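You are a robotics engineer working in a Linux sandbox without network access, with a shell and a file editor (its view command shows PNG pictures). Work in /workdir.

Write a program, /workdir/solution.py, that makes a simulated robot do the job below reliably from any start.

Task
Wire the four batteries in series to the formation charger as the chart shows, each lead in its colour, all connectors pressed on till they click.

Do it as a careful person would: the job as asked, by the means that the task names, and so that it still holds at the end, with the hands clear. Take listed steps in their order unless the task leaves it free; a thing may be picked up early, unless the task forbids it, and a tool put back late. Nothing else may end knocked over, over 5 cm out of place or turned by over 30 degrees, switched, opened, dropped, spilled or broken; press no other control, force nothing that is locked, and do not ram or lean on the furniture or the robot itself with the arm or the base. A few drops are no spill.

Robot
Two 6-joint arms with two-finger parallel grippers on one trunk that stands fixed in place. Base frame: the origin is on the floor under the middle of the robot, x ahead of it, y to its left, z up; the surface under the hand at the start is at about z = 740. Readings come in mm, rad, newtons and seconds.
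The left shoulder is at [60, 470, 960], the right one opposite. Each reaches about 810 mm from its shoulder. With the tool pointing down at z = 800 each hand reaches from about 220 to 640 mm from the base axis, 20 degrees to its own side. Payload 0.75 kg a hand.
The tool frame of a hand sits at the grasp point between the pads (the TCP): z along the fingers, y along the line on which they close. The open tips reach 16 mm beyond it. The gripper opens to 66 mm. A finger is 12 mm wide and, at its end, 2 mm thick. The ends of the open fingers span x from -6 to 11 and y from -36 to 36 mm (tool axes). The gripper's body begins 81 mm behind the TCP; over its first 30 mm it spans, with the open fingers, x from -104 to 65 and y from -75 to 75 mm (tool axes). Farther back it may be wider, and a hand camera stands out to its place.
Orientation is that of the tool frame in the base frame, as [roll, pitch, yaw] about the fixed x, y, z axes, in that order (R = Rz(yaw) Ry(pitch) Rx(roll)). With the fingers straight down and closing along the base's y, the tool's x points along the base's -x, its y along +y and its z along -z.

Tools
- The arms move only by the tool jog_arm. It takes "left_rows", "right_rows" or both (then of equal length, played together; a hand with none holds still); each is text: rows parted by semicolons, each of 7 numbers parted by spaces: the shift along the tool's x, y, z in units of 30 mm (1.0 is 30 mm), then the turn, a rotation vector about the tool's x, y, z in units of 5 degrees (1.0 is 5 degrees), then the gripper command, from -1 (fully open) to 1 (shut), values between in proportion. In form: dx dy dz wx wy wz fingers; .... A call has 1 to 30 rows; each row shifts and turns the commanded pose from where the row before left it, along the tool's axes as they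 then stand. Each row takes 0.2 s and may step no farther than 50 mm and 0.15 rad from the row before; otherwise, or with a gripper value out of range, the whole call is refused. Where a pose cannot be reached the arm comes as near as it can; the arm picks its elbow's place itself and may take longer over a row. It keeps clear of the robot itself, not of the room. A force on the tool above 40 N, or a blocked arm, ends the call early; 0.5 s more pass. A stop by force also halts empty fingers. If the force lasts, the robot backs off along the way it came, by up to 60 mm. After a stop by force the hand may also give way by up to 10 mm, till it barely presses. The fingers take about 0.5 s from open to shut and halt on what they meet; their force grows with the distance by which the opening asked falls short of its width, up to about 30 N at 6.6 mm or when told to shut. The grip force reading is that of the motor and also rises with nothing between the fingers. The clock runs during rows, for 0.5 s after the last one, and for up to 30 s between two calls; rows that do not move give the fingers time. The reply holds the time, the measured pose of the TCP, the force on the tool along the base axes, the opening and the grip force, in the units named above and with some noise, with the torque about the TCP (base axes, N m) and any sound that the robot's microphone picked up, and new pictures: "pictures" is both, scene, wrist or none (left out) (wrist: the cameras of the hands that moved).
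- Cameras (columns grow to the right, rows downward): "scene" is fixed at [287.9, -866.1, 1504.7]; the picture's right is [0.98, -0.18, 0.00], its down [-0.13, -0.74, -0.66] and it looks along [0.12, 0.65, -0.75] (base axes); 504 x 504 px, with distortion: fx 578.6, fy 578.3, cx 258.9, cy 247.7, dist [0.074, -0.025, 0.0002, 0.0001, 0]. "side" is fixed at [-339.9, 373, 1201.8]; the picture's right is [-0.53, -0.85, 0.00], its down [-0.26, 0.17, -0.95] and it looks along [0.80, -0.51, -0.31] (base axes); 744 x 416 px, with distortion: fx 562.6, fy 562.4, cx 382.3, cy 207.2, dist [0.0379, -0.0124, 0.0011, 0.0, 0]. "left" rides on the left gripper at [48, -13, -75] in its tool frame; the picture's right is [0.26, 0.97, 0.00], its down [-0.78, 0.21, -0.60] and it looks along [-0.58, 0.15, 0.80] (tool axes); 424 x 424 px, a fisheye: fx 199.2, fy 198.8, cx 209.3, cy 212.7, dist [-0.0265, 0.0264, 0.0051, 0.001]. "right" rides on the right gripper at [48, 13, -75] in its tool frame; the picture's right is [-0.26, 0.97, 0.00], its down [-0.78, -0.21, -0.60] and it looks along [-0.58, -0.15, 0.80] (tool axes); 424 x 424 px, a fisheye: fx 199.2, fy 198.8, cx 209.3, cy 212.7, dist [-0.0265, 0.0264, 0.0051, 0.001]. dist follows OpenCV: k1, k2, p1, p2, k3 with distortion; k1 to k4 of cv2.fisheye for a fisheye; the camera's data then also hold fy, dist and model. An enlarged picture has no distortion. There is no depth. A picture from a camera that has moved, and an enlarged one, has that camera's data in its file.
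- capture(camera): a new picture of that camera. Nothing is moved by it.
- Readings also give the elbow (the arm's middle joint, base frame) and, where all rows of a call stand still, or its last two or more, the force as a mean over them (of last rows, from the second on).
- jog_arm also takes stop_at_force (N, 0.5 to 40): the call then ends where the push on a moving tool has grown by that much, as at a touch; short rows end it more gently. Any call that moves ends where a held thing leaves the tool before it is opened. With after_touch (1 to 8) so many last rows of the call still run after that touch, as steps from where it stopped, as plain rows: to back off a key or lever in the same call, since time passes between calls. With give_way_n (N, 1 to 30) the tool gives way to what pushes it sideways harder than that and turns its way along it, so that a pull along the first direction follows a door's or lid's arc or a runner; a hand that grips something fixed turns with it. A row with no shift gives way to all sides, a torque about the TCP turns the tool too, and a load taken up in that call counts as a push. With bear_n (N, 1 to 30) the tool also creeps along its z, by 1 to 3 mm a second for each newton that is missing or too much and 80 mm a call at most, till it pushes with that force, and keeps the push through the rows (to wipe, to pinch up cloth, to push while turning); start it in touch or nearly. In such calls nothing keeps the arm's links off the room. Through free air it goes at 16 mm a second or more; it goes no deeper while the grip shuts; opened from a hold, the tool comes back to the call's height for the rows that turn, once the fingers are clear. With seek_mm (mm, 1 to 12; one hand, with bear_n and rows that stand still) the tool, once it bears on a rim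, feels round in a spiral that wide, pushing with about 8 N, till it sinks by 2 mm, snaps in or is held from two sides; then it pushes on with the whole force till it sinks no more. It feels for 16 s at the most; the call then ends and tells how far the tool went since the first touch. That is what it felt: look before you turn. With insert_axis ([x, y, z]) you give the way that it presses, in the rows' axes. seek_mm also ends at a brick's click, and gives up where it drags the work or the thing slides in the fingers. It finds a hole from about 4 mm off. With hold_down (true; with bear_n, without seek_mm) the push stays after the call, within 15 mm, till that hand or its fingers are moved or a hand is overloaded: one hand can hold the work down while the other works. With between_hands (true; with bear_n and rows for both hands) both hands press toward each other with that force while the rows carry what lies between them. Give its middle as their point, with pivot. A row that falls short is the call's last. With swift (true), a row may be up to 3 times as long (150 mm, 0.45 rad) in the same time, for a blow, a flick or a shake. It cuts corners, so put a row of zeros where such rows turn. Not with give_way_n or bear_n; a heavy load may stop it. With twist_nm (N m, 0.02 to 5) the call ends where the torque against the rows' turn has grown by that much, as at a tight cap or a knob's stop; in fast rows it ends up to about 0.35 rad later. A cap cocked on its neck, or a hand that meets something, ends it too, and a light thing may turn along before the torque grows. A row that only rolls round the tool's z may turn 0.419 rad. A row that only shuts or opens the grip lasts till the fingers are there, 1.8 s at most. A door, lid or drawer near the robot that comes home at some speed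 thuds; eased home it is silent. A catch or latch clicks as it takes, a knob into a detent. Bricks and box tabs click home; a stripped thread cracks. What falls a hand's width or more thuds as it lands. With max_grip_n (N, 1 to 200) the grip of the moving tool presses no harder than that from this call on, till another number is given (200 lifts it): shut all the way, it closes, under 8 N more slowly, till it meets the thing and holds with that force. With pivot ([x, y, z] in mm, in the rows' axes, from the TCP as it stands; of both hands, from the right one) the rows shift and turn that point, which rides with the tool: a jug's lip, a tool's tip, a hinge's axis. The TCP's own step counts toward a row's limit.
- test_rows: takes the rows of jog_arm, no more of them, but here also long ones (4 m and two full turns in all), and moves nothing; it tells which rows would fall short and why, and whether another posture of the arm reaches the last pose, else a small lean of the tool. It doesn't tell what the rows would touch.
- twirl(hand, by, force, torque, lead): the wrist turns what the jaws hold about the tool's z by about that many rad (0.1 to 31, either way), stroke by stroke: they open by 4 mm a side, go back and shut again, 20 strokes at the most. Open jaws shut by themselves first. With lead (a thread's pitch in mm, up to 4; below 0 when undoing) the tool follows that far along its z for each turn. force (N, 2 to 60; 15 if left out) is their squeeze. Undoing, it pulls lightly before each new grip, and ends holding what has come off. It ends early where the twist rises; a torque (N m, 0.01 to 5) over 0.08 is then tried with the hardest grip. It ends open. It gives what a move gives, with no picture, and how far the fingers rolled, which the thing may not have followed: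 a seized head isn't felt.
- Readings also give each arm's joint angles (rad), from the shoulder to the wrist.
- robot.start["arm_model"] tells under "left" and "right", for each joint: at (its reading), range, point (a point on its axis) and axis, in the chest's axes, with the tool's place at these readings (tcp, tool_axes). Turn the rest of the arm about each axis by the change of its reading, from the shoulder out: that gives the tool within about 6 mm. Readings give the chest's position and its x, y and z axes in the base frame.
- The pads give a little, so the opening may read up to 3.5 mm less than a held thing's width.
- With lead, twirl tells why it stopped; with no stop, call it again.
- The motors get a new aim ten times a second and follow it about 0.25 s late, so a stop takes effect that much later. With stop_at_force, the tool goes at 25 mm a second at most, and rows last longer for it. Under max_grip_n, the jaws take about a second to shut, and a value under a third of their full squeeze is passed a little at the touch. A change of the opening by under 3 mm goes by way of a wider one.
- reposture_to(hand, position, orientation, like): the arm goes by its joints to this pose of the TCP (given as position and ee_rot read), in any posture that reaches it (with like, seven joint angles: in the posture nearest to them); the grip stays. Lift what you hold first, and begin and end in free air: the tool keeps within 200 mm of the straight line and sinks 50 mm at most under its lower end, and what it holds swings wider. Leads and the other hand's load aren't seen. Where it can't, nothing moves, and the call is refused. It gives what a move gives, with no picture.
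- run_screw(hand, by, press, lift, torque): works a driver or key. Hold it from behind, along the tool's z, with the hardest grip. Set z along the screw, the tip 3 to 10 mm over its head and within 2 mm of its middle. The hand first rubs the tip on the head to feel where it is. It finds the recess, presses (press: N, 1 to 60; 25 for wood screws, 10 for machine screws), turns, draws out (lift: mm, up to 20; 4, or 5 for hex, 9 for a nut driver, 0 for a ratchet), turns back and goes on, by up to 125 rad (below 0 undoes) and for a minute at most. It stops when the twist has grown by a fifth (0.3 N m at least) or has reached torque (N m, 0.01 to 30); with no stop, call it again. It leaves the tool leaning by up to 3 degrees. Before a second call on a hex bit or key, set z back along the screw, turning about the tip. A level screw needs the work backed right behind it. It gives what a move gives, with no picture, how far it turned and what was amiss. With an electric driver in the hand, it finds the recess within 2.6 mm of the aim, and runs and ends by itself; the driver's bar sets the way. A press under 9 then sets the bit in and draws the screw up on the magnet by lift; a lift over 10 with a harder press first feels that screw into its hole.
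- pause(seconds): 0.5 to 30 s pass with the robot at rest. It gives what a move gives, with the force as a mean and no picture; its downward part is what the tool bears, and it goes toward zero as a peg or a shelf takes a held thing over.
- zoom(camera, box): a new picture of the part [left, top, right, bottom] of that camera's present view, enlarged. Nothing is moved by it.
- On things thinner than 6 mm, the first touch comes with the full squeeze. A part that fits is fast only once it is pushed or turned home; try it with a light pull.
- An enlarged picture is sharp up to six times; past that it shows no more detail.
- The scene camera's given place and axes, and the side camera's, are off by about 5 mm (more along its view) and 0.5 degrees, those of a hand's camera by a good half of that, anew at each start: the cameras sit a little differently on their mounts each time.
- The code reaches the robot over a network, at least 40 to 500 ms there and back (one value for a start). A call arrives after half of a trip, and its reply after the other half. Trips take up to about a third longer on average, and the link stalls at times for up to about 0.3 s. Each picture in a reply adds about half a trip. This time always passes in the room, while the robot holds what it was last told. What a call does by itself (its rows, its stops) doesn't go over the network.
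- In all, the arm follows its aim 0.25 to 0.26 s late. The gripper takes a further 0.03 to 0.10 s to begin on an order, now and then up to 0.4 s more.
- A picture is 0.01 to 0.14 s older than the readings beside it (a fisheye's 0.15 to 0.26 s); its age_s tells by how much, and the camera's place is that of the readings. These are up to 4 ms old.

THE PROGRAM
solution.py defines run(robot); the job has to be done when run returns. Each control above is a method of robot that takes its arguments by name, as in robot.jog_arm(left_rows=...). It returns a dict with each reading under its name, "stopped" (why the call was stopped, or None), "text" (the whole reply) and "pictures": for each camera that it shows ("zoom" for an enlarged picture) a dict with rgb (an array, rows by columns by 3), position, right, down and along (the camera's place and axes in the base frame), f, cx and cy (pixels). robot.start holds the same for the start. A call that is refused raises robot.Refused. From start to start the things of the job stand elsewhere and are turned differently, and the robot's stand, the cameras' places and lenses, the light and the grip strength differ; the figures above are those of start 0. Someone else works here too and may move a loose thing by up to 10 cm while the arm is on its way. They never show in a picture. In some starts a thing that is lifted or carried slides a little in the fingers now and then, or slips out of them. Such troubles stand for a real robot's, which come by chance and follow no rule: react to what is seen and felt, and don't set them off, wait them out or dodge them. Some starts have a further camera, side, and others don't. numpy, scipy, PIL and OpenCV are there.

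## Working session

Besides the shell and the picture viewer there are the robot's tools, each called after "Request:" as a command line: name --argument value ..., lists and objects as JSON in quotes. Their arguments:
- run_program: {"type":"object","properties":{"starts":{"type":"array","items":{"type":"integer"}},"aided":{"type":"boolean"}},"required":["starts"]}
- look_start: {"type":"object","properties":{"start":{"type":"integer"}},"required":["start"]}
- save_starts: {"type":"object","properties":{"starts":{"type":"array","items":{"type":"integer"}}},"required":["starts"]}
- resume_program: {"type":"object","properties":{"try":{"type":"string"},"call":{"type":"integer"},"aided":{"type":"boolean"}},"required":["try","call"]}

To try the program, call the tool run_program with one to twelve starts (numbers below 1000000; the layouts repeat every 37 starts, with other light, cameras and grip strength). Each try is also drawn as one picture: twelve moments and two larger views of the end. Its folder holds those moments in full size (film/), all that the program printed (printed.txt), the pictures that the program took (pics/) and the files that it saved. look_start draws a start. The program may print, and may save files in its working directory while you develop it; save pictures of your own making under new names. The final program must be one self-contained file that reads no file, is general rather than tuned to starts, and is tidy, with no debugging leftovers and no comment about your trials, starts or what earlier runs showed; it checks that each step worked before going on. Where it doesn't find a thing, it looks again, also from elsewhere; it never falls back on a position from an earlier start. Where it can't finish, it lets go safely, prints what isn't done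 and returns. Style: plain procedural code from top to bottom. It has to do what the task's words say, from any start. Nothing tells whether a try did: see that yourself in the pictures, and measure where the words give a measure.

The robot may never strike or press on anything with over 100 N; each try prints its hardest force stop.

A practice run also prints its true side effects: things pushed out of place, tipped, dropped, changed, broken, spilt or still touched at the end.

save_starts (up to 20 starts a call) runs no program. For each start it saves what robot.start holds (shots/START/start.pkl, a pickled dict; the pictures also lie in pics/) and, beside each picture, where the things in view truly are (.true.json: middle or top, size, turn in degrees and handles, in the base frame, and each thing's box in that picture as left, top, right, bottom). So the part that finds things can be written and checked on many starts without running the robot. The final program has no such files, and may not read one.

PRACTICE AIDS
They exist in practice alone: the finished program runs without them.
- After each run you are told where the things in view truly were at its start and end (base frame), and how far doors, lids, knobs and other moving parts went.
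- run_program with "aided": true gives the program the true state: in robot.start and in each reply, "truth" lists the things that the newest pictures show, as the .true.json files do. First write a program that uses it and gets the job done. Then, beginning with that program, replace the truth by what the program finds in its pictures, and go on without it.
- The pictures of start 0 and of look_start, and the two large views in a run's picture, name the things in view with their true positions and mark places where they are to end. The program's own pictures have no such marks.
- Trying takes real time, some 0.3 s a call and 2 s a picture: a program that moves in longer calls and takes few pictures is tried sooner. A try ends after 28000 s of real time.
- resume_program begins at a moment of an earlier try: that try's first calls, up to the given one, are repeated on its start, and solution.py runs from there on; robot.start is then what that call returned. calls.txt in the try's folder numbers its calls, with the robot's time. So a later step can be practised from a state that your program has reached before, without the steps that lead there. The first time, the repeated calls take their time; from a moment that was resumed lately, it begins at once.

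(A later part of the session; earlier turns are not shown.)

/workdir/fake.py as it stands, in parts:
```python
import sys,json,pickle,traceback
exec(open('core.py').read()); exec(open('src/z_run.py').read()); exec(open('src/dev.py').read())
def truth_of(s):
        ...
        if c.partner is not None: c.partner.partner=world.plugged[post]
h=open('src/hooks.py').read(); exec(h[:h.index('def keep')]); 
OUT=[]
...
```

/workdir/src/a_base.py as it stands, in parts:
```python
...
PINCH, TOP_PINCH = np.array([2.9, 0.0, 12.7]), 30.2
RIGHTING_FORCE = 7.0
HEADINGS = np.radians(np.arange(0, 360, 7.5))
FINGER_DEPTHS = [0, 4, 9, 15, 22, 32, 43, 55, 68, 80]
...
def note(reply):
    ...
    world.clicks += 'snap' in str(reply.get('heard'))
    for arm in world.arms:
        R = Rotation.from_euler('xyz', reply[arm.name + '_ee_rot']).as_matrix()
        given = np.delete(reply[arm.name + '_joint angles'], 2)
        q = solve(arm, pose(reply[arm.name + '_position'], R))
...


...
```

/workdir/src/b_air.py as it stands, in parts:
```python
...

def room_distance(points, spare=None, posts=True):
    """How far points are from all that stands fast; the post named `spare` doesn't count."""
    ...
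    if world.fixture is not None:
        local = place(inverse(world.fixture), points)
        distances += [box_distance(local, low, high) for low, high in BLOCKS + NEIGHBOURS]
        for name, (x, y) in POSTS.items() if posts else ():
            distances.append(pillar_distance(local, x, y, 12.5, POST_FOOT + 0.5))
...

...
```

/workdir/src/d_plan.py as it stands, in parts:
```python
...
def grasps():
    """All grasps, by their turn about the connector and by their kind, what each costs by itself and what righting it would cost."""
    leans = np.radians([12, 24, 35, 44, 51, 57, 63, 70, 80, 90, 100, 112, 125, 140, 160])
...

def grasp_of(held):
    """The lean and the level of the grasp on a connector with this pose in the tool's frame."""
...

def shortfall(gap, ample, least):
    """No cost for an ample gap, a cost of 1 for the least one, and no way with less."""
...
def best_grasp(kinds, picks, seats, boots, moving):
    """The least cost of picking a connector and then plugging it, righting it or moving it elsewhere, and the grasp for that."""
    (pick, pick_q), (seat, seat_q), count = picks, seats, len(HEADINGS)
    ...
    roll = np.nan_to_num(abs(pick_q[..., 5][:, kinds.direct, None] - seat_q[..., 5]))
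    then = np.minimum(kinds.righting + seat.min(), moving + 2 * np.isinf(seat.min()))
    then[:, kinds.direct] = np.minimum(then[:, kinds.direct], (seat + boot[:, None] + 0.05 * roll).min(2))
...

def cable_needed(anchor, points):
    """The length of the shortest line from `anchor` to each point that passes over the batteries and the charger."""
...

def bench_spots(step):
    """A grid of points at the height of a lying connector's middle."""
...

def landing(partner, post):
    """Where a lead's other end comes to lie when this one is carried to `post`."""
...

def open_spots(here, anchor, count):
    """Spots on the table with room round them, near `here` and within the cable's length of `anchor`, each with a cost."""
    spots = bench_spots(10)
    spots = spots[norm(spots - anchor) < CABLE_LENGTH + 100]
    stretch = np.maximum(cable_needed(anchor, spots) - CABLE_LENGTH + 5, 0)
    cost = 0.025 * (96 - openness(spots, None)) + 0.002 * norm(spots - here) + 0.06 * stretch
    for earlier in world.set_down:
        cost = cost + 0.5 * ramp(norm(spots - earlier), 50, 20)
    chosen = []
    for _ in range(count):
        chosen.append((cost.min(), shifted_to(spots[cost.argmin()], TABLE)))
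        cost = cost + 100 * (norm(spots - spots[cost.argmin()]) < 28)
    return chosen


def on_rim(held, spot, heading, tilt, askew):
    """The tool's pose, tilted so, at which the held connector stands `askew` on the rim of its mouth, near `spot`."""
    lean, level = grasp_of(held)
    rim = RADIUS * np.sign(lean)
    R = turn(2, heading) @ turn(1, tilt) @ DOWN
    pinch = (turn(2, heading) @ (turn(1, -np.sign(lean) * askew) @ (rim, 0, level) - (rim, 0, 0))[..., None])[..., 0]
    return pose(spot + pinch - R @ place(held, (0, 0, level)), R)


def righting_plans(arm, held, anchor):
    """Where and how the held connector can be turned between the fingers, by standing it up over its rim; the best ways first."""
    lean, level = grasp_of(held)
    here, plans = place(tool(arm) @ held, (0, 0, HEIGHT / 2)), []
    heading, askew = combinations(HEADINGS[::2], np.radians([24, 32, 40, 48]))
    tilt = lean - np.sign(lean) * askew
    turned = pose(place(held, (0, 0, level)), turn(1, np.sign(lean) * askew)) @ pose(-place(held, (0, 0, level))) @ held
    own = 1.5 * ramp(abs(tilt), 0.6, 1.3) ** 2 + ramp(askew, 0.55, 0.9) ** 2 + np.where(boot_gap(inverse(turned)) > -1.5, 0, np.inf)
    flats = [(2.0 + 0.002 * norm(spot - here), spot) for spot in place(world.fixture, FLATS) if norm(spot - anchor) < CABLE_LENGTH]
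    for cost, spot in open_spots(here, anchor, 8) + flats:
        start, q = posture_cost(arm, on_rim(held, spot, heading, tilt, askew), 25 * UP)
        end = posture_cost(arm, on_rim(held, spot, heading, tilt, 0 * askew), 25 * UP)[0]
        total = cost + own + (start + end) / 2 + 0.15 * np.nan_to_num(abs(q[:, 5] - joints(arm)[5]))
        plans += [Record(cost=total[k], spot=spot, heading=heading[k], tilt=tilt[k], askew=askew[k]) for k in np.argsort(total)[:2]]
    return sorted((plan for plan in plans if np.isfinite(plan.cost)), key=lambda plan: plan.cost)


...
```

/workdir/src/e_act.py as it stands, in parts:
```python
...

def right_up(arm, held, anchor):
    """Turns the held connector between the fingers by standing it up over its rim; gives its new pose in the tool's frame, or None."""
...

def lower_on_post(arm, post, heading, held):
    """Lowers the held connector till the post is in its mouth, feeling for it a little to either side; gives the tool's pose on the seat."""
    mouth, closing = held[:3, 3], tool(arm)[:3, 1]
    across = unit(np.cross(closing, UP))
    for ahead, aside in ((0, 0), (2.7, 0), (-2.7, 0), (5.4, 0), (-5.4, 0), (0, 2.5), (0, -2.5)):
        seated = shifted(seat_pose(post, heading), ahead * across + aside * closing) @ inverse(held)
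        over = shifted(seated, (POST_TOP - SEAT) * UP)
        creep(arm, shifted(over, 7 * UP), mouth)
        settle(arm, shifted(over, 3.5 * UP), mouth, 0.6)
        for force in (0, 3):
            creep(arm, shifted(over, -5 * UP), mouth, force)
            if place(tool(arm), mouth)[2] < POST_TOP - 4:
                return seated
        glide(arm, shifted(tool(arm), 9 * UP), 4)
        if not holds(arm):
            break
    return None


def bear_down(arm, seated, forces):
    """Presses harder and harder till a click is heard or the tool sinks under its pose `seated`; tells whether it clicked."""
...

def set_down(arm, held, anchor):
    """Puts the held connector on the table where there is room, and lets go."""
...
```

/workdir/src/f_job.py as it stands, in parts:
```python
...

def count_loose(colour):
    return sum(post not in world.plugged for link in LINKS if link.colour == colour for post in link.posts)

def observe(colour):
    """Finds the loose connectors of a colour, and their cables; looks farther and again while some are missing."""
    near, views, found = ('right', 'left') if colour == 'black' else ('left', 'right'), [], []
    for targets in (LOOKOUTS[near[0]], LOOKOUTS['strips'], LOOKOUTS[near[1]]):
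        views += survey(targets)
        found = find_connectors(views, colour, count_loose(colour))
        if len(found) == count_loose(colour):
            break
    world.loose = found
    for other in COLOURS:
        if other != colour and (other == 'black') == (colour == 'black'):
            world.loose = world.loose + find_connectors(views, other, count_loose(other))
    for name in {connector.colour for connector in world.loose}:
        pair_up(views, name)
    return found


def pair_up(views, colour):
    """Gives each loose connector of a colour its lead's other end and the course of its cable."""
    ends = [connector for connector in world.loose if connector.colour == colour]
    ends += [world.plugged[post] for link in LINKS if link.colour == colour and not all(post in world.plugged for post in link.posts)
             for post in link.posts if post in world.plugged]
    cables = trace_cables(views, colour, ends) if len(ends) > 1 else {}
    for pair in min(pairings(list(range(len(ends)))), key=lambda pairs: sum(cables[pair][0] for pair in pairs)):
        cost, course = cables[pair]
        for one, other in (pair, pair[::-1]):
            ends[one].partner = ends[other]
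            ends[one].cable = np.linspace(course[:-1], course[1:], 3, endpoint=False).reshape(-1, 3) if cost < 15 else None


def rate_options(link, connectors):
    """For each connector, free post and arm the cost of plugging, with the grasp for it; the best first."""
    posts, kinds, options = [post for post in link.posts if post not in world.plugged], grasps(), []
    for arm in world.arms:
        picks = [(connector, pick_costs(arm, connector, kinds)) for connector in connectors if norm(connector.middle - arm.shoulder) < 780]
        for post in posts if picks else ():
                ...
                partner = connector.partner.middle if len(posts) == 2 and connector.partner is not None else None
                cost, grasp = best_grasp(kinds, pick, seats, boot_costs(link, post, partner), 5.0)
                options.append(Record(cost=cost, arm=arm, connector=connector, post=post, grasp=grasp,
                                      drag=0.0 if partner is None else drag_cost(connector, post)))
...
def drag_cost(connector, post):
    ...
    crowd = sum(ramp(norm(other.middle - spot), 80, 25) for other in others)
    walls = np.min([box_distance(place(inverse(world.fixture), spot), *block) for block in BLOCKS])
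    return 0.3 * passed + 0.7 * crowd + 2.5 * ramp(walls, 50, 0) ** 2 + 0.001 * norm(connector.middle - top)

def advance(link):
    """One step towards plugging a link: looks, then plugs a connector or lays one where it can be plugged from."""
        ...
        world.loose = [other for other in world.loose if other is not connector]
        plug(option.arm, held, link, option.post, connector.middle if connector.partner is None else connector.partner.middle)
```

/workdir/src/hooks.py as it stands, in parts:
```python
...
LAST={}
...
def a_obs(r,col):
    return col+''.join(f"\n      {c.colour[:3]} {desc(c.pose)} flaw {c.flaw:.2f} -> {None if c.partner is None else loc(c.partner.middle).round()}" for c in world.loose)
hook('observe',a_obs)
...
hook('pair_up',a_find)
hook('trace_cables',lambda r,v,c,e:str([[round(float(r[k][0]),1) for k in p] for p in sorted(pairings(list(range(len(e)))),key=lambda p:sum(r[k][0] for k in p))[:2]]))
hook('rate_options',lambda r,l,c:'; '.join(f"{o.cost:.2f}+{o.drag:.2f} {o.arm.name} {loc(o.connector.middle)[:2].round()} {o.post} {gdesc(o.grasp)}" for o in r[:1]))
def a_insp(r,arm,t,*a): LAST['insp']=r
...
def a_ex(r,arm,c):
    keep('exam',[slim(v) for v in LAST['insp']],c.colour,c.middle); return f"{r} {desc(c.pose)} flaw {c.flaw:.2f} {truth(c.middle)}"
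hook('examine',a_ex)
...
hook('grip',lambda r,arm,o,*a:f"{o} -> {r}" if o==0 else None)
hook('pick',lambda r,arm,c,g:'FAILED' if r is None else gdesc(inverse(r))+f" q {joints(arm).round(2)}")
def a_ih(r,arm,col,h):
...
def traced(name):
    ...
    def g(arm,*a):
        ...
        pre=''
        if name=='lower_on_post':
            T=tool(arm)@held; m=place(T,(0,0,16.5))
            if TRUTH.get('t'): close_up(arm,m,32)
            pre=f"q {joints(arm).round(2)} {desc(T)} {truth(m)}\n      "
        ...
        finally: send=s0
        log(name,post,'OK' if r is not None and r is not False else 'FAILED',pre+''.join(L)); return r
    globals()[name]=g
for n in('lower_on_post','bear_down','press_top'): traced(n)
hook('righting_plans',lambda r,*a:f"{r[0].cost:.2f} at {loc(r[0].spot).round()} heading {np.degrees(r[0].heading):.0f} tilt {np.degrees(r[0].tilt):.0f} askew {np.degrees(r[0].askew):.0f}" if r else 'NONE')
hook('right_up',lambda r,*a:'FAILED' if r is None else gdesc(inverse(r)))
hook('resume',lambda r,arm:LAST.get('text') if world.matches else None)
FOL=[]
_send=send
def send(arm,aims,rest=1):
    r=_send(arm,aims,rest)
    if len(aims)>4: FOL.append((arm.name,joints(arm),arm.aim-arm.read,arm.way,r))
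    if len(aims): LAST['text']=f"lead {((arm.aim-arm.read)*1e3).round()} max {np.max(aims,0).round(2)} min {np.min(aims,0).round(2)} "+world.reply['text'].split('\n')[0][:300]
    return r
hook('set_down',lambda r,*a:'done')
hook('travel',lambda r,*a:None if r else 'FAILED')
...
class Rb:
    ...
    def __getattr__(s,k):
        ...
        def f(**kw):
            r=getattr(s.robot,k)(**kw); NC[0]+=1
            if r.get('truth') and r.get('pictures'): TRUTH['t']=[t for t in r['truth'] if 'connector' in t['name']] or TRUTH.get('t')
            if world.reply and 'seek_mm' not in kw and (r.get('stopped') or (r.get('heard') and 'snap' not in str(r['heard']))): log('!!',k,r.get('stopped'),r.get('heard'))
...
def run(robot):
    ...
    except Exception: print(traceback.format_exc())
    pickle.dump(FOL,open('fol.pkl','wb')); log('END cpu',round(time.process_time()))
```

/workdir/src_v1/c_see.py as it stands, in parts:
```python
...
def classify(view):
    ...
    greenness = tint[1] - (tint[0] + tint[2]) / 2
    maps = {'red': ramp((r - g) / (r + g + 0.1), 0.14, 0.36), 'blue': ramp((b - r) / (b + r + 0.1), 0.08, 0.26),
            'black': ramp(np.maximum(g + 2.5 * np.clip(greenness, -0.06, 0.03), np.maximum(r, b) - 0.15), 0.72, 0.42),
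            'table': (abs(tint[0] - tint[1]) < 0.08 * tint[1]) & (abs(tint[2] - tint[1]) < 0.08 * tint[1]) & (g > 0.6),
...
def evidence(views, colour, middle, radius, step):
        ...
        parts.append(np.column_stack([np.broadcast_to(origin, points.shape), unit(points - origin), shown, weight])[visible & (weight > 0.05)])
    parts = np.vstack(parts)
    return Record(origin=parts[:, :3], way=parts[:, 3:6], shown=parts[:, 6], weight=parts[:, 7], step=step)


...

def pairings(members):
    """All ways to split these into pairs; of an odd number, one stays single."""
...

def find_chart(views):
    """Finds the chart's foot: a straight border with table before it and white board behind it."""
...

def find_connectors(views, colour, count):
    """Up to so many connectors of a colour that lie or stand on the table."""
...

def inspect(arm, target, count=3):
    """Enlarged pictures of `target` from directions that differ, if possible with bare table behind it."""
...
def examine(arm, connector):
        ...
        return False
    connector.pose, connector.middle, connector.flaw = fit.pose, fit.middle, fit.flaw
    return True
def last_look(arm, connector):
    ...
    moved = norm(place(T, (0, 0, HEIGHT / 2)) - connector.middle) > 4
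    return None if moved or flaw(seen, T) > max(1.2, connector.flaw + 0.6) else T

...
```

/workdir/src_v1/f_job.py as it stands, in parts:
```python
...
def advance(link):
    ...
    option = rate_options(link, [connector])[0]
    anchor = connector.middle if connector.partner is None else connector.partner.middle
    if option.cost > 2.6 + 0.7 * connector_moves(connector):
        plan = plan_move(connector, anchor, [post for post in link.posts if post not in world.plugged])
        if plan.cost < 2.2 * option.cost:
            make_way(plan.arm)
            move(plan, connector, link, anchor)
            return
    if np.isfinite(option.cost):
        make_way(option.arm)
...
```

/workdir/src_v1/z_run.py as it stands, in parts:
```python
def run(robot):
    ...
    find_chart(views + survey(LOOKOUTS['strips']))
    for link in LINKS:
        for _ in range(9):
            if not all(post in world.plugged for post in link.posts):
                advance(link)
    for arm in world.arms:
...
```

View /workdir/view/a.png

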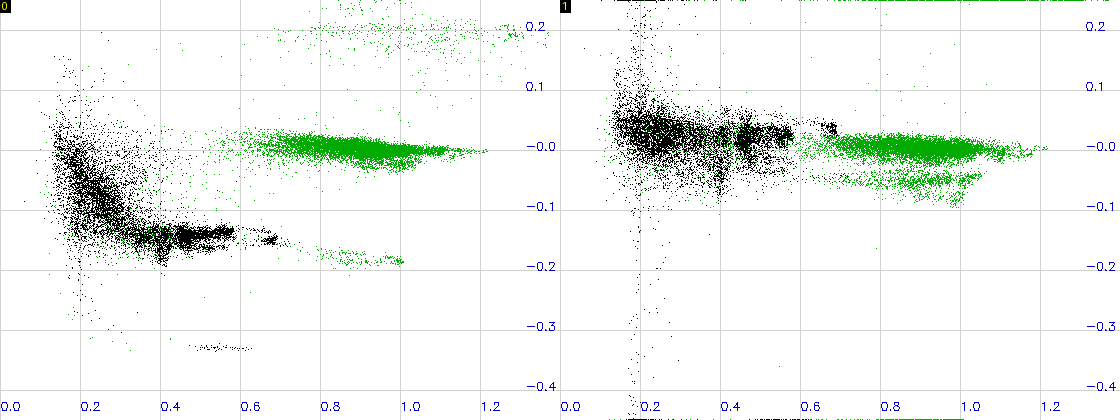

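```bash
cd /workdir; rm -rf src_v2; cp -r src src_v2; python3 - <<'E'
def sub(s,a,b,n=1):
    assert s.count(a)>=1,a
    return s.replace(a,b) if n==0 else s.replace(a,b,n)
def cut(s,start,end,new=''):
    i=s.index(start); j=s.index(end,i) if end else len(s)
    return s[:i]+new+s[j:]

s=open('src/a_base.py').read()
s=sub(s,"RIGHTING_FORCE = 7.0\n","")
s=cut(s,"FLATS = ","BENCH = ")
open('src/a_base.py','w').write(s)

s=open('src/c_see.py').read()
s=sub(s,"""    maps = {'red':""","""    glare = ramp(greenness / (tint[1] + 0.02), -0.06, -0.11) * ramp(tint[1], 0.85, 0.72) * (abs(tint[0] - tint[2]) < 0.15 * tint[1])
    maps = {'red':""")
s=sub(s,"""'black': ramp(np.maximum(g + 2.5 * np.clip(greenness, -0.06, 0.03), np.maximum(r, b) - 0.15), 0.72, 0.42),""",
"""'black': np.maximum(glare, ramp(np.maximum(g + 2.5 * np.clip(greenness, -0.06, 0.03), np.maximum(r, b) - 0.15), 0.72, 0.42)),""")
s=sub(s,"""    parts = np.vstack(parts)
    return Record(origin=parts[:, :3], way=parts[:, 3:6], shown=parts[:, 6], weight=parts[:, 7], step=step)
""","""    parts = np.vstack(parts + [np.zeros((0, 8))])
    for other in world.loose:
        if 17 < norm(other.middle - middle) < 110:
            parts = parts[cylinder_outline(Record(origin=parts[:, :3], way=parts[:, 3:6]), other.middle, other.pose[:3, 2], RADIUS, HEIGHT) > 1.5]
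    return Record(origin=parts[:, :3], way=parts[:, 3:6], shown=parts[:, 6], weight=parts[:, 7], step=step)
""")
s=cut(s,"def pairings(","def find_chart(",'''def pairings(members, singles):
    """All ways to split these into pairs, with up to so many left single."""
    if not members:
        return [[]]
    ways = pairings(members[1:], singles - 1) if singles else []
    return ways + [[(members[0], other)] + rest for other in members[1:] for rest in pairings([m for m in members[1:] if m != other], singles)]


''')
s=cut(s,"def find_connectors(","def inspect(",'''def find_connectors(views, colour, count, heights):
    """Adds up to so many connectors of a colour, with their middles at about these heights, to the loose ones."""
    points = np.vstack([shifted_to(bench_spots(3, 6), height) for height in heights])
    gaps = fixture_distance(points + 3 * UP)
    points = points[(room_distance(points + 3 * UP, posts=False) > 8) & ((points[:, 2] < TABLE + HEIGHT / 2) | (gaps < 50))]
    others = [other for other in world.loose if other.colour != colour]
    found = [Record(pose=pose(spot - HEIGHT / 2 * UP), middle=spot, flaw=9.0) for spot in spot_connectors(views, colour, points)[:count + 4]]
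    for second_round in (False, True):
        for k, rough in enumerate(found):
            world.loose = others + found
            if not second_round or sum(norm(other.middle - rough.middle) < 55 for other in found) > 1:
                found[k] = fit_connector(views, colour, rough.middle) or rough
        fits, found = sorted(found, key=lambda fit: fit.flaw), []
        for fit in fits:
            if fit.flaw < (1.6 if second_round else 3.0) and all(norm(fit.middle - other.middle) > 18 for other in found):
                found.append(fit)
    world.loose = others + found[:count]
    return found[:count]


''')
s=sub(s,"return None if moved or flaw(seen, T) > max(1.2, connector.flaw + 0.6) else T","return None if moved or max(1.8, connector.flaw + 1) < flaw(seen, T) < 9 else T")
open('src/c_see.py','w').write(s)

s=open('src/b_air.py').read()
s=sub(s,'''def room_distance(''','''def fixture_distance(points):
    """How far points are from the tray, the batteries and the charger."""
    return np.min([box_distance(place(inverse(world.fixture), points), low, high) for low, high in BLOCKS], axis=0)


def room_distance(''')
open('src/b_air.py','w').write(s)
s=open('src/c_see.py').read()
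s=sub(s,"""    local = place(inverse(world.fixture), points)
    solid = np.min([points[:, 2] - TABLE] + [box_distance(local, low, high) for low, high in BLOCKS], axis=0) < 0.5
    return np.where(solid, 3.0, against / count)""","""    return np.where(np.minimum(points[:, 2] - TABLE, fixture_distance(points)) < 0.5, 3.0, against / count)""")
open('src/c_see.py','w').write(s)

s=open('src/d_plan.py').read()
s=cut(s,'''    """All grasps, by their turn''','''def grasp_of''','''    """All grasps, by their turn about the connector and by their kind, and what each costs by itself."""
    leans = np.radians([12, 24, 35, 44, 51, 57, 63, 70, 80, 90, 100, 112, 125, 140, 160])
    lean, level = combinations(np.concatenate([[0], leans, -leans, [np.pi]]), [5.5, 8, 11, 14, TOP_PINCH])
    G = grasp_pose(HEADINGS[:, None], lean, level)
    cost = shortfall(boot_gap(G), 4.0, 0.3) * np.where(level == TOP_PINCH, 0.3, 1) + 0.2 * np.minimum((level - 11) / 5, 1.8) ** 2
    return Record(poses=G, lean=lean, level=level, cost=cost, direct=abs(lean) < 1.6)


''')
s=cut(s,"def grasp_of","def shortfall")
s=sub(s,'''then plugging it, righting it or moving it elsewhere, and the grasp for that."""''','''then plugging it or else moving it, the grasp for that, and whether it is plugged."""''')
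s=cut(s,"    then = np.minimum(kinds.righting","def cable_needed",'''    direct = np.full(pick.shape, np.inf)
    direct[:, kinds.direct] = (seat + boot[:, None] + 0.05 * roll).min(2)
    total = pick + np.minimum(direct, moving + 3 * np.isinf(seat.min()) + 0.4 * (abs(kinds.lean) - 1.3) ** 2)
    index = np.unravel_index(total.argmin(), pick.shape)
    return total[index], kinds.poses[index], pick[index] + direct[index] <= total[index]


''')
s=cut(s,"def bench_spots","def landing",'''def bench_spots(step, margin):
    """A grid of points at the height of a lying connector's middle."""
    x, y = (np.arange(low + margin, high - margin, step) for low, high in zip(*BENCH))
    return place(world.fixture, np.column_stack(combinations(x, y, [TABLE + RADIUS])))


def spot_costs(spots):
    """What speaks against a connector lying at these spots: walls, other connectors and the table's edges near by."""
    local = place(inverse(world.fixture), spots)[..., :2]
    edge = np.minimum(local - BENCH[0], BENCH[1] - local).min(-1)
    walls = np.minimum(fixture_distance(spots), room_distance(shifted_to(spots, 800), posts=False) * 1.5)
    return 2.5 * ramp(walls, 70, 0) ** 2 + 1.5 * ramp(edge, 65, 15) ** 2


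''')
s=cut(s,"def open_spots",None,'''def open_spots(here, anchor, count):
    """Spots on the table with room round them, near `here` and within the cable's length of `anchor`, and what each costs."""
    spots = bench_spots(10, 25)
    spots = spots[(norm(spots - anchor) < CABLE_LENGTH + 100) & (room_distance(spots + 20 * UP) > 25)]
    stretch = np.maximum(cable_needed(anchor, spots) - CABLE_LENGTH - 5, 0)
    cost = spot_costs(spots) + 2 * ramp(loose_distance(spots), 55, 10) ** 2 + 0.001 * norm(spots - here) + 0.06 * stretch
    for earlier in world.set_down:
        cost = cost + 0.5 * ramp(norm(spots - earlier), 50, 20)
    chosen = []
    for _ in range(count):
        chosen.append(np.argmin(cost + 100 * (norm(spots[:, None] - spots[chosen]) < 32).any(1)))
    return spots[chosen], cost[chosen]


def prospects(arm, spots, post):
    """By spot and by the heading of its top, about what it would cost to plug a connector that lies there."""
    lean = np.radians([35, 44, 51, 57, 63, 70, 80, -35, -44, -51, -57, -63, -70, -80])
    G = grasp_pose(np.pi * (lean > 0), lean, TOP_PINCH + 0 * lean)
    T = (pose(spots[:, None], turn(2, HEADINGS[::2]) @ turn(1, np.pi / 2)) @ pose((0, 0, -HEIGHT / 2)))[:, :, None] @ G
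    cost = np.minimum((posture_cost(arm, T, -50 * T[..., :3, 2])[0] + seat_costs(arm, post, G)[0].min(1)).min(-1), 5)
    return sum(share * np.roll(cost, shift, 1) for shift, share in zip(range(-2, 3), (0.1, 0.25, 0.3, 0.25, 0.1)))


def resting_poses(arm, held, anchor, post):
    """Tool poses at which the held connector is just over the table and would lie well for plugging it on `post`; the best first."""
    spots, costs = open_spots(place(tool(arm) @ held, (0, 0, HEIGHT / 2)), anchor, 12)
    heading, tilt = combinations(HEADINGS[::2], np.radians(np.arange(-50, 51, 10)))
    R = turn(2, heading) @ turn(1, tilt) @ DOWN
    axis, boot = R @ held[:3, 2], R @ held[:3, 0]
    rise, facing = axis[:, 2], np.round(np.arctan2(axis[:, 1], axis[:, 0]) / HEADINGS[2]).astype(int)
    height = np.maximum(HEIGHT / 2 * abs(rise) + RADIUS * np.sqrt(1 - np.minimum(rise ** 2, 1)), BOOT_RADIUS - BOOT_END * boot[:, 2]) + 2
    own = np.interp(rise, [-1, -0.75, -0.1, 0.1, 0.9, 0.99], [4, 1.5, 0, 0, 1, 0]) + 0.3 * tilt ** 2
    poses = []
    for spot, cost, prospect in zip(spots, costs, prospects(arm, spots, post)):
        T = pose(shifted_to(spot, TABLE) + height[:, None] * UP - R @ place(held, (0, 0, HEIGHT / 2)), R)
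        total, q = posture_cost(arm, T, -50 * R[:, :, 2])
        total = (0.5 * total + cost + own + np.where(rise > 0.95, 0.6 * prospect.mean(), prospect[facing])
                 + 0.3 * (1 - boot @ unit(anchor - spot)) + 0.1 * np.nan_to_num(abs(q[:, 5] - joints(arm)[5])))
        poses += [(total[k], T[k]) for k in np.argsort(total)[:2] if np.isfinite(total[k])]
    return [T for _, T in sorted(poses, key=lambda item: item[0])]


''')
open('src/d_plan.py','w').write(s)

s=open('src/e_act.py').read()
s=cut(s,"def right_up","def bear_down",'''def lower_on_post(arm, post, heading, held):
    """Lets the held connector feel its way on to the post; gives the tool's pose on the seat, or None after lifting it off again."""
    seated, mouth, clicks = seat_pose(post, heading) @ inverse(held), held[:3, 3], world.clicks
    for height in (10, 6, 3):
        creep(arm, shifted(seated, (POST_TOP - SEAT + height) * UP), mouth)
    if settle(arm, shifted(seated, (POST_TOP - SEAT + 3) * UP), mouth, 1.6) < 4:
        lower = forward(arm, solve(arm, shifted(tool(arm), -5 * UP)) - arm.offset)
        axis = unit((inverse(forward(arm, arm.read)) @ lower)[:3, 3])
        note(world.robot.jog_arm(**{arm.name + '_rows': '0 0 0 0 0 0 1;0 0 0 0 0 0 1'}, bear_n=7, seek_mm=7, insert_axis=axis.tolist()))
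        arm.aim, arm.way, arm.lead = arm.read, np.zeros(6), np.zeros(6)
        off = place(tool(arm), mouth) - place(seated, mouth)
        if world.clicks > clicks or (norm(off[:2]) < 6 and off[2] < 8):
            return shifted(seated, off * (1, 1, 0) * min(1, 2 / (norm(off[:2]) + 0.01)))
    for _ in range(6):
        if place(tool(arm), mouth)[2] < POST_TOP + 12:
            glide(arm, shifted(tool(arm), 7 * UP), 4)
    return None


''')
s=cut(s,"def set_down",None,'''def set_down(arm, held, anchor, post):
    """Puts the held connector on the table so that it can be plugged on `post` from there, and lets go."""
    for goal in resting_poses(arm, held, anchor, post)[:6] if holds(arm) else ():
        if carry(arm, held, shifted(goal, 18 * UP), anchor):
            glide(arm, shifted(goal, 4 * UP), 6)
            creep(arm, goal, PINCH)
            world.set_down.append(place(goal @ held, (0, 0, HEIGHT / 2)))
            break
        if not holds(arm):
            break
    let_go(arm)


def plug(arm, held, link, post, anchor):
    """Plugs the held connector on `post`; its lead's other end is at `anchor`."""
    second = any(name in world.plugged for name in link.posts)
    top = place(seat_pose(post, 0), (0, 0, 35))
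    via = top + 75 * world.fixture[:3, :3] @ turn(2, link.outward)[:, 0] if second else None
    for attempt in range(4):
        if attempt:
            carry(arm, held, show_pose(arm, held, anchor, top), anchor)
            held = look_in_hand(arm, link.colour, held)
        cost, q = (value[0] for value in seat_costs(arm, post, inverse(held)[None]))
        cost = cost + boot_costs(link, post, None if second else anchor) + 0.05 * np.nan_to_num(abs(q[:, 5] - joints(arm)[5]))
        heading, clicks = HEADINGS[cost.argmin()], world.clicks
        hover = seat_pose(post, heading, POST_TOP + 16) @ inverse(held)
        if np.isinf(cost.min()) or not carry(arm, held, hover, anchor if second else None, post, via):
            break
        seated = lower_on_post(arm, post, heading, held)
        if seated is not None:
            clicked = world.clicks > clicks or bear_down(arm, seated, (8, 12, 16, 19))
            world.plugged[post] = Record(colour=link.colour, pose=seat_pose(post, heading), middle=place(seat_pose(post, 0), (0, 0, HEIGHT / 2)))
            let_go(arm)
            if not (clicked or press_top(arm, post) or press_top(arm, post)):
                del world.plugged[post]
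            return
        if not holds(arm):
            break
    set_down(arm, held, anchor, post)


''')
open('src/e_act.py','w').write(s)

s=open('src/f_job.py').read()
s=cut(s,"def observe","def rate_options",'''def observe(colour):
    """Finds the loose connectors of a colour, and their cables; looks farther while some are missing."""
    near, far = ('right', 'left') if colour == 'black' else ('left', 'right')
    views, count = [], count_loose(colour)
    for stage, side in enumerate((near, 'strips', far)):
        views += survey(LOOKOUTS[side])
        world.loose = []
        found = find_connectors(views, colour, count, [753])
        if stage and len(found) < count:
            found = find_connectors(views, colour, count, [753, 775, 795, 815])
        if len(found) == count:
            break
    for other in COLOURS:
        if other != colour and count_loose(other) and (stage or 'black' not in (colour, other)):
            find_connectors(views, other, count_loose(other), [753])
    for name in {connector.colour for connector in world.loose}:
        pair_up(views, name)
    return found


def pair_up(views, colour):
    """Gives each loose connector of a colour its lead's other end, how sure that is, and the course of its cable."""
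    loose = [connector for connector in world.loose if connector.colour == colour]
    ends = loose + [world.plugged[post] for link in LINKS if link.colour == colour and not done(link) for post in link.posts if post in world.plugged]
    cables = trace_cables(views, colour, ends) if len(ends) > 1 else {}
    ways = sorted((sum(cables[pair][0] - 24 for pair in pairs), pairs) for pairs in pairings(list(range(len(ends))), count_loose(colour) - len(loose)))
    for pair in ways[0][1]:
        cost, course = cables[pair]
        for one, other in (pair, pair[::-1]):
            ends[one].partner = ends[other]
            ends[one].sureness = min([total - ways[0][0] for total, pairs in ways if pair not in pairs], default=99)
            ends[one].cable = np.linspace(course[:-1], course[1:], 3, endpoint=False).reshape(-1, 3) if cost < 15 else None


''')
s=sub(s,'''def count_loose''','''def done(link):
    return all(post in world.plugged for post in link.posts)


def count_loose''')
s=sub(s,"cost, grasp = best_grasp(kinds, pick, seats, boot_costs(link, post, partner), 5.0)","cost, grasp, direct = best_grasp(kinds, pick, seats, boot_costs(link, post, partner), 3.5 + 0.7 * len(world.set_down))")
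s=sub(s,"post=post, grasp=grasp,","post=post, grasp=grasp, direct=direct,")
s=cut(s,"    walls = np.min([box","def advance",'''    return 0.3 * passed + 0.7 * crowd + spot_costs(spot[None])[0] + 0.001 * norm(connector.middle - top)


''')
s=cut(s,"        plug(option.arm",None,'''        anchor = connector.middle if connector.partner is None else connector.partner.middle
        if option.direct:
            plug(option.arm, held, link, option.post, anchor)
        else:
            set_down(option.arm, held, anchor, option.post)


''')
open('src/f_job.py','w').write(s)

s=open('src/z_run.py').read()
s=cut(s,"    for link in LINKS:","    for arm in world.arms:\n        park(arm)\n    print",'''    for link in LINKS:
        world.set_down, world.failed_grasps = [], []
        for _ in range(9):
            if not done(link):
                advance(link)
''')
open('src/z_run.py','w').write(s)

s=open('src/hooks.py').read()
s=cut(s,"hook('trace_cables'","hook('rate_options'")
s=cut(s,"hook('righting_plans'","hook('resume'")
s=cut(s,"FOL=[]","hook('set_down'",'''_send=send
def send(arm,aims,rest=1):
    r=_send(arm,aims,rest)
    if len(aims): LAST['text']=f"lead {((arm.aim-arm.read)*1e3).round()} q {arm.read.round(2)}"
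    return r
''')
s=sub(s,"pickle.dump(FOL,open('fol.pkl','wb')); log('END cpu',","log('END',len(world.plugged),'plugged; cpu',")
s=sub(s,'''-> {None if c.partner is None else loc(c.partner.middle).round()}" for c''','''-> {None if c.partner is None else (loc(c.partner.middle)[:2].round(),round(float(c.sureness),1),c.cable is not None)}" for c''')
s=sub(s,"{o.post} {gdesc(o.grasp)}","{o.post} {gdesc(o.grasp)} {'' if o.direct else 'MOVE'}")
s=sub(s,"flaw {c.flaw:.2f} {truth(c.middle)}","flaw {c.flaw:.2f} margin {c.margin:.0f} {truth(c.middle)}")
s=sub(s,"hook('pick',lambda r,arm,c,g:'FAILED' if r is None else gdesc(inverse(r))+f\" q {joints(arm).round(2)}\")","""def a_pick(r,arm,c,g):
    LAST['held']=r; return 'FAILED' if r is None else gdesc(inverse(r))+f" q {joints(arm).round(2)}"
hook('pick',a_pick)
hook('resting_poses',lambda r,arm,held,*a:desc(r[0]@held) if r else 'NONE')""")
s=sub(s,"        if name=='lower_on_post':\n","        if name=='lower_on_post':\n            c0=world.clicks\n")
s=sub(s,"        log(name,post,","        if name=='lower_on_post':\n            T=tool(arm)@held; L.append(f\" END {(loc(T[:3,3])-(*POSTS[post],0)).round(1)} {'CLICK' if world.clicks>c0 else ''} {LAST.get('seek')}\")\n        log(name,post,")
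s=sub(s,"            if r.get('truth') and","            if 'seek_mm' in kw: LAST['seek']=str(r['stopped']).split('):')[-1].split('; the comm')[0][:40]+str([l.split(':')[1] for l in r['text'].split('\\n') if 'first touch' in l])\n            if r.get('truth') and")
open('src/hooks.py','w').write(s)
s=open('src/c_see.py').read()
s=sub(s,"connector.pose, connector.middle, connector.flaw = fit.pose, fit.middle, fit.flaw","connector.pose, connector.middle, connector.flaw, connector.margin = fit.pose, fit.middle, fit.flaw, fit.margin")
open('src/c_see.py','w').write(s)
E
./build.sh; cat > p5.py <<'E'
exec(open('vis.py').read())
for f in sorted(glob.glob('runs/021_start[0368]/*find_black.pkl'))+sorted(glob.glob('runs/021_start[26]/*find_red.pkl')):
    V,tr=restore(f); col=f.split('_')[-1][:-4]; [classify(v) for v in V]; world.loose=[]
    t=time.time(); F=find_connectors(V,col,count_loose(col),[753]); t1=time.time(); pair_up(V,col); t2=time.time()
    G=find_connectors(V,col,count_loose(col)+2,[753,775,795,815])
    print(f,len(F),[round(float(c.flaw),2) for c in F],[round(float(c.sureness),1) for c in F if c.partner],'high',[(round(float(c.flaw),1),int(c.middle[2])) for c in G],round(t1-t,1),round(t2-t1,1),round(time.time()-t2,1))
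    world.loose=F; link=[l for l in LINKS if l.colour==col][0]; t=time.time(); o=rate_options(link,F)[0]; print('   ',o.cost,o.drag,o.post,o.direct,round(time.time()-t,1))
    held=inverse(grasp_pose(0,1.5,np.array(TOP_PINCH))); t=time.time(); P=resting_poses(o.arm,held,place(seat_pose(o.post,0),(0,0,20)),[p for p in link.posts if p!=o.post][0]); print('   ',len(P),place(inverse(world.fixture)@P[0]@held,(0,0,16.5)),(P[0]@held)[:3,2],round(time.time()-t,1))
E
python3 p5.py
```

```text
runs/021_start0/0069_find_black.pkl 6 [0.18, 0.24, 0.25, 0.28, 0.28, 0.34] [16.4, 6.3, 6.3, 6.3, 16.4, 6.3] high [(0.2, 755), (0.2, 753), (0.3, 754), (0.3, 752), (0.3, 755), (0.3, 752)] 11.8 2.9 11.1
    0.22155646912629096 0.6496828978059321 C- True 4.9
    24 [ 127.   -225.    754.14] [-0.26 -0.96  0.07] 1.3
runs/021_start3/0071_find_black.pkl 6 [0.11, 0.15, 0.2, 0.24, 0.38, 0.52] [0.8, 0.8, 0.8, 1.2, 1.2, 0.8] high [(0.1, 753), (0.1, 753), (0.2, 754), (0.2, 756), (0.2, 754), (0.5, 751), (0.8, 753)] 10.2 4.2 11.9
    0.38064991031453693 0.732307244425364 C- True 2.0
    12 [ 147.   -215.    754.65] [-0.5  -0.86 -0.1 ] 0.4
runs/021_start6/0075_find_black.pkl 6 [0.16, 0.17, 0.2, 0.25, 0.34, 0.59] [3.6, 3.6, 3.6, 13.5, 3.6, 13.5] high [(0.2, 755), (0.2, 754), (0.2, 755), (0.2, 755), (0.3, 755), (0.6, 758)] 13.2 3.6 14.8
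    0.17064279881906683 0.34975719357844226 C- True 3.5
    15 [  87.   -225.    754.14] [-0.   -1.    0.07] 0.6
runs/021_start8/0071_find_black.pkl 6 [0.17, 0.19, 0.2, 0.2, 0.28, 0.28] [2.3, 48.8, 48.8, 2.3, 2.3, 2.3] high [(0.2, 756), (0.2, 755), (0.2, 755), (0.2, 755), (0.3, 756), (0.3, 756)] 9.8 4.2 10.0
    0.32164286193548236 0.36590771463199734 C- True 4.3
    23 [ 127.   -225.    754.14] [-0.   -1.    0.07] 1.0
runs/021_start2/0110_find_red.pkl 2 [0.23, 0.52] [99.0, 99.0] high [(0.2, 755), (0.5, 756)] 2.3 1.2 2.5
    0.25207589995316215 0.2207340059377822 charger+ True 2.7
    24 [-103.    385.    754.14] [0.71 0.71 0.07] 1.5
runs/021_start6/0114_find_red.pkl 2 [0.5, 0.98] [99.0, 99.0] high [(1.0, 756)] 1.6 0.9 3.0
    0.1323544765306161 0.8115735531204017 charger+ True 3.7
    24 [-13.   385.   754.14] [0.5  0.86 0.07] 1.9
```

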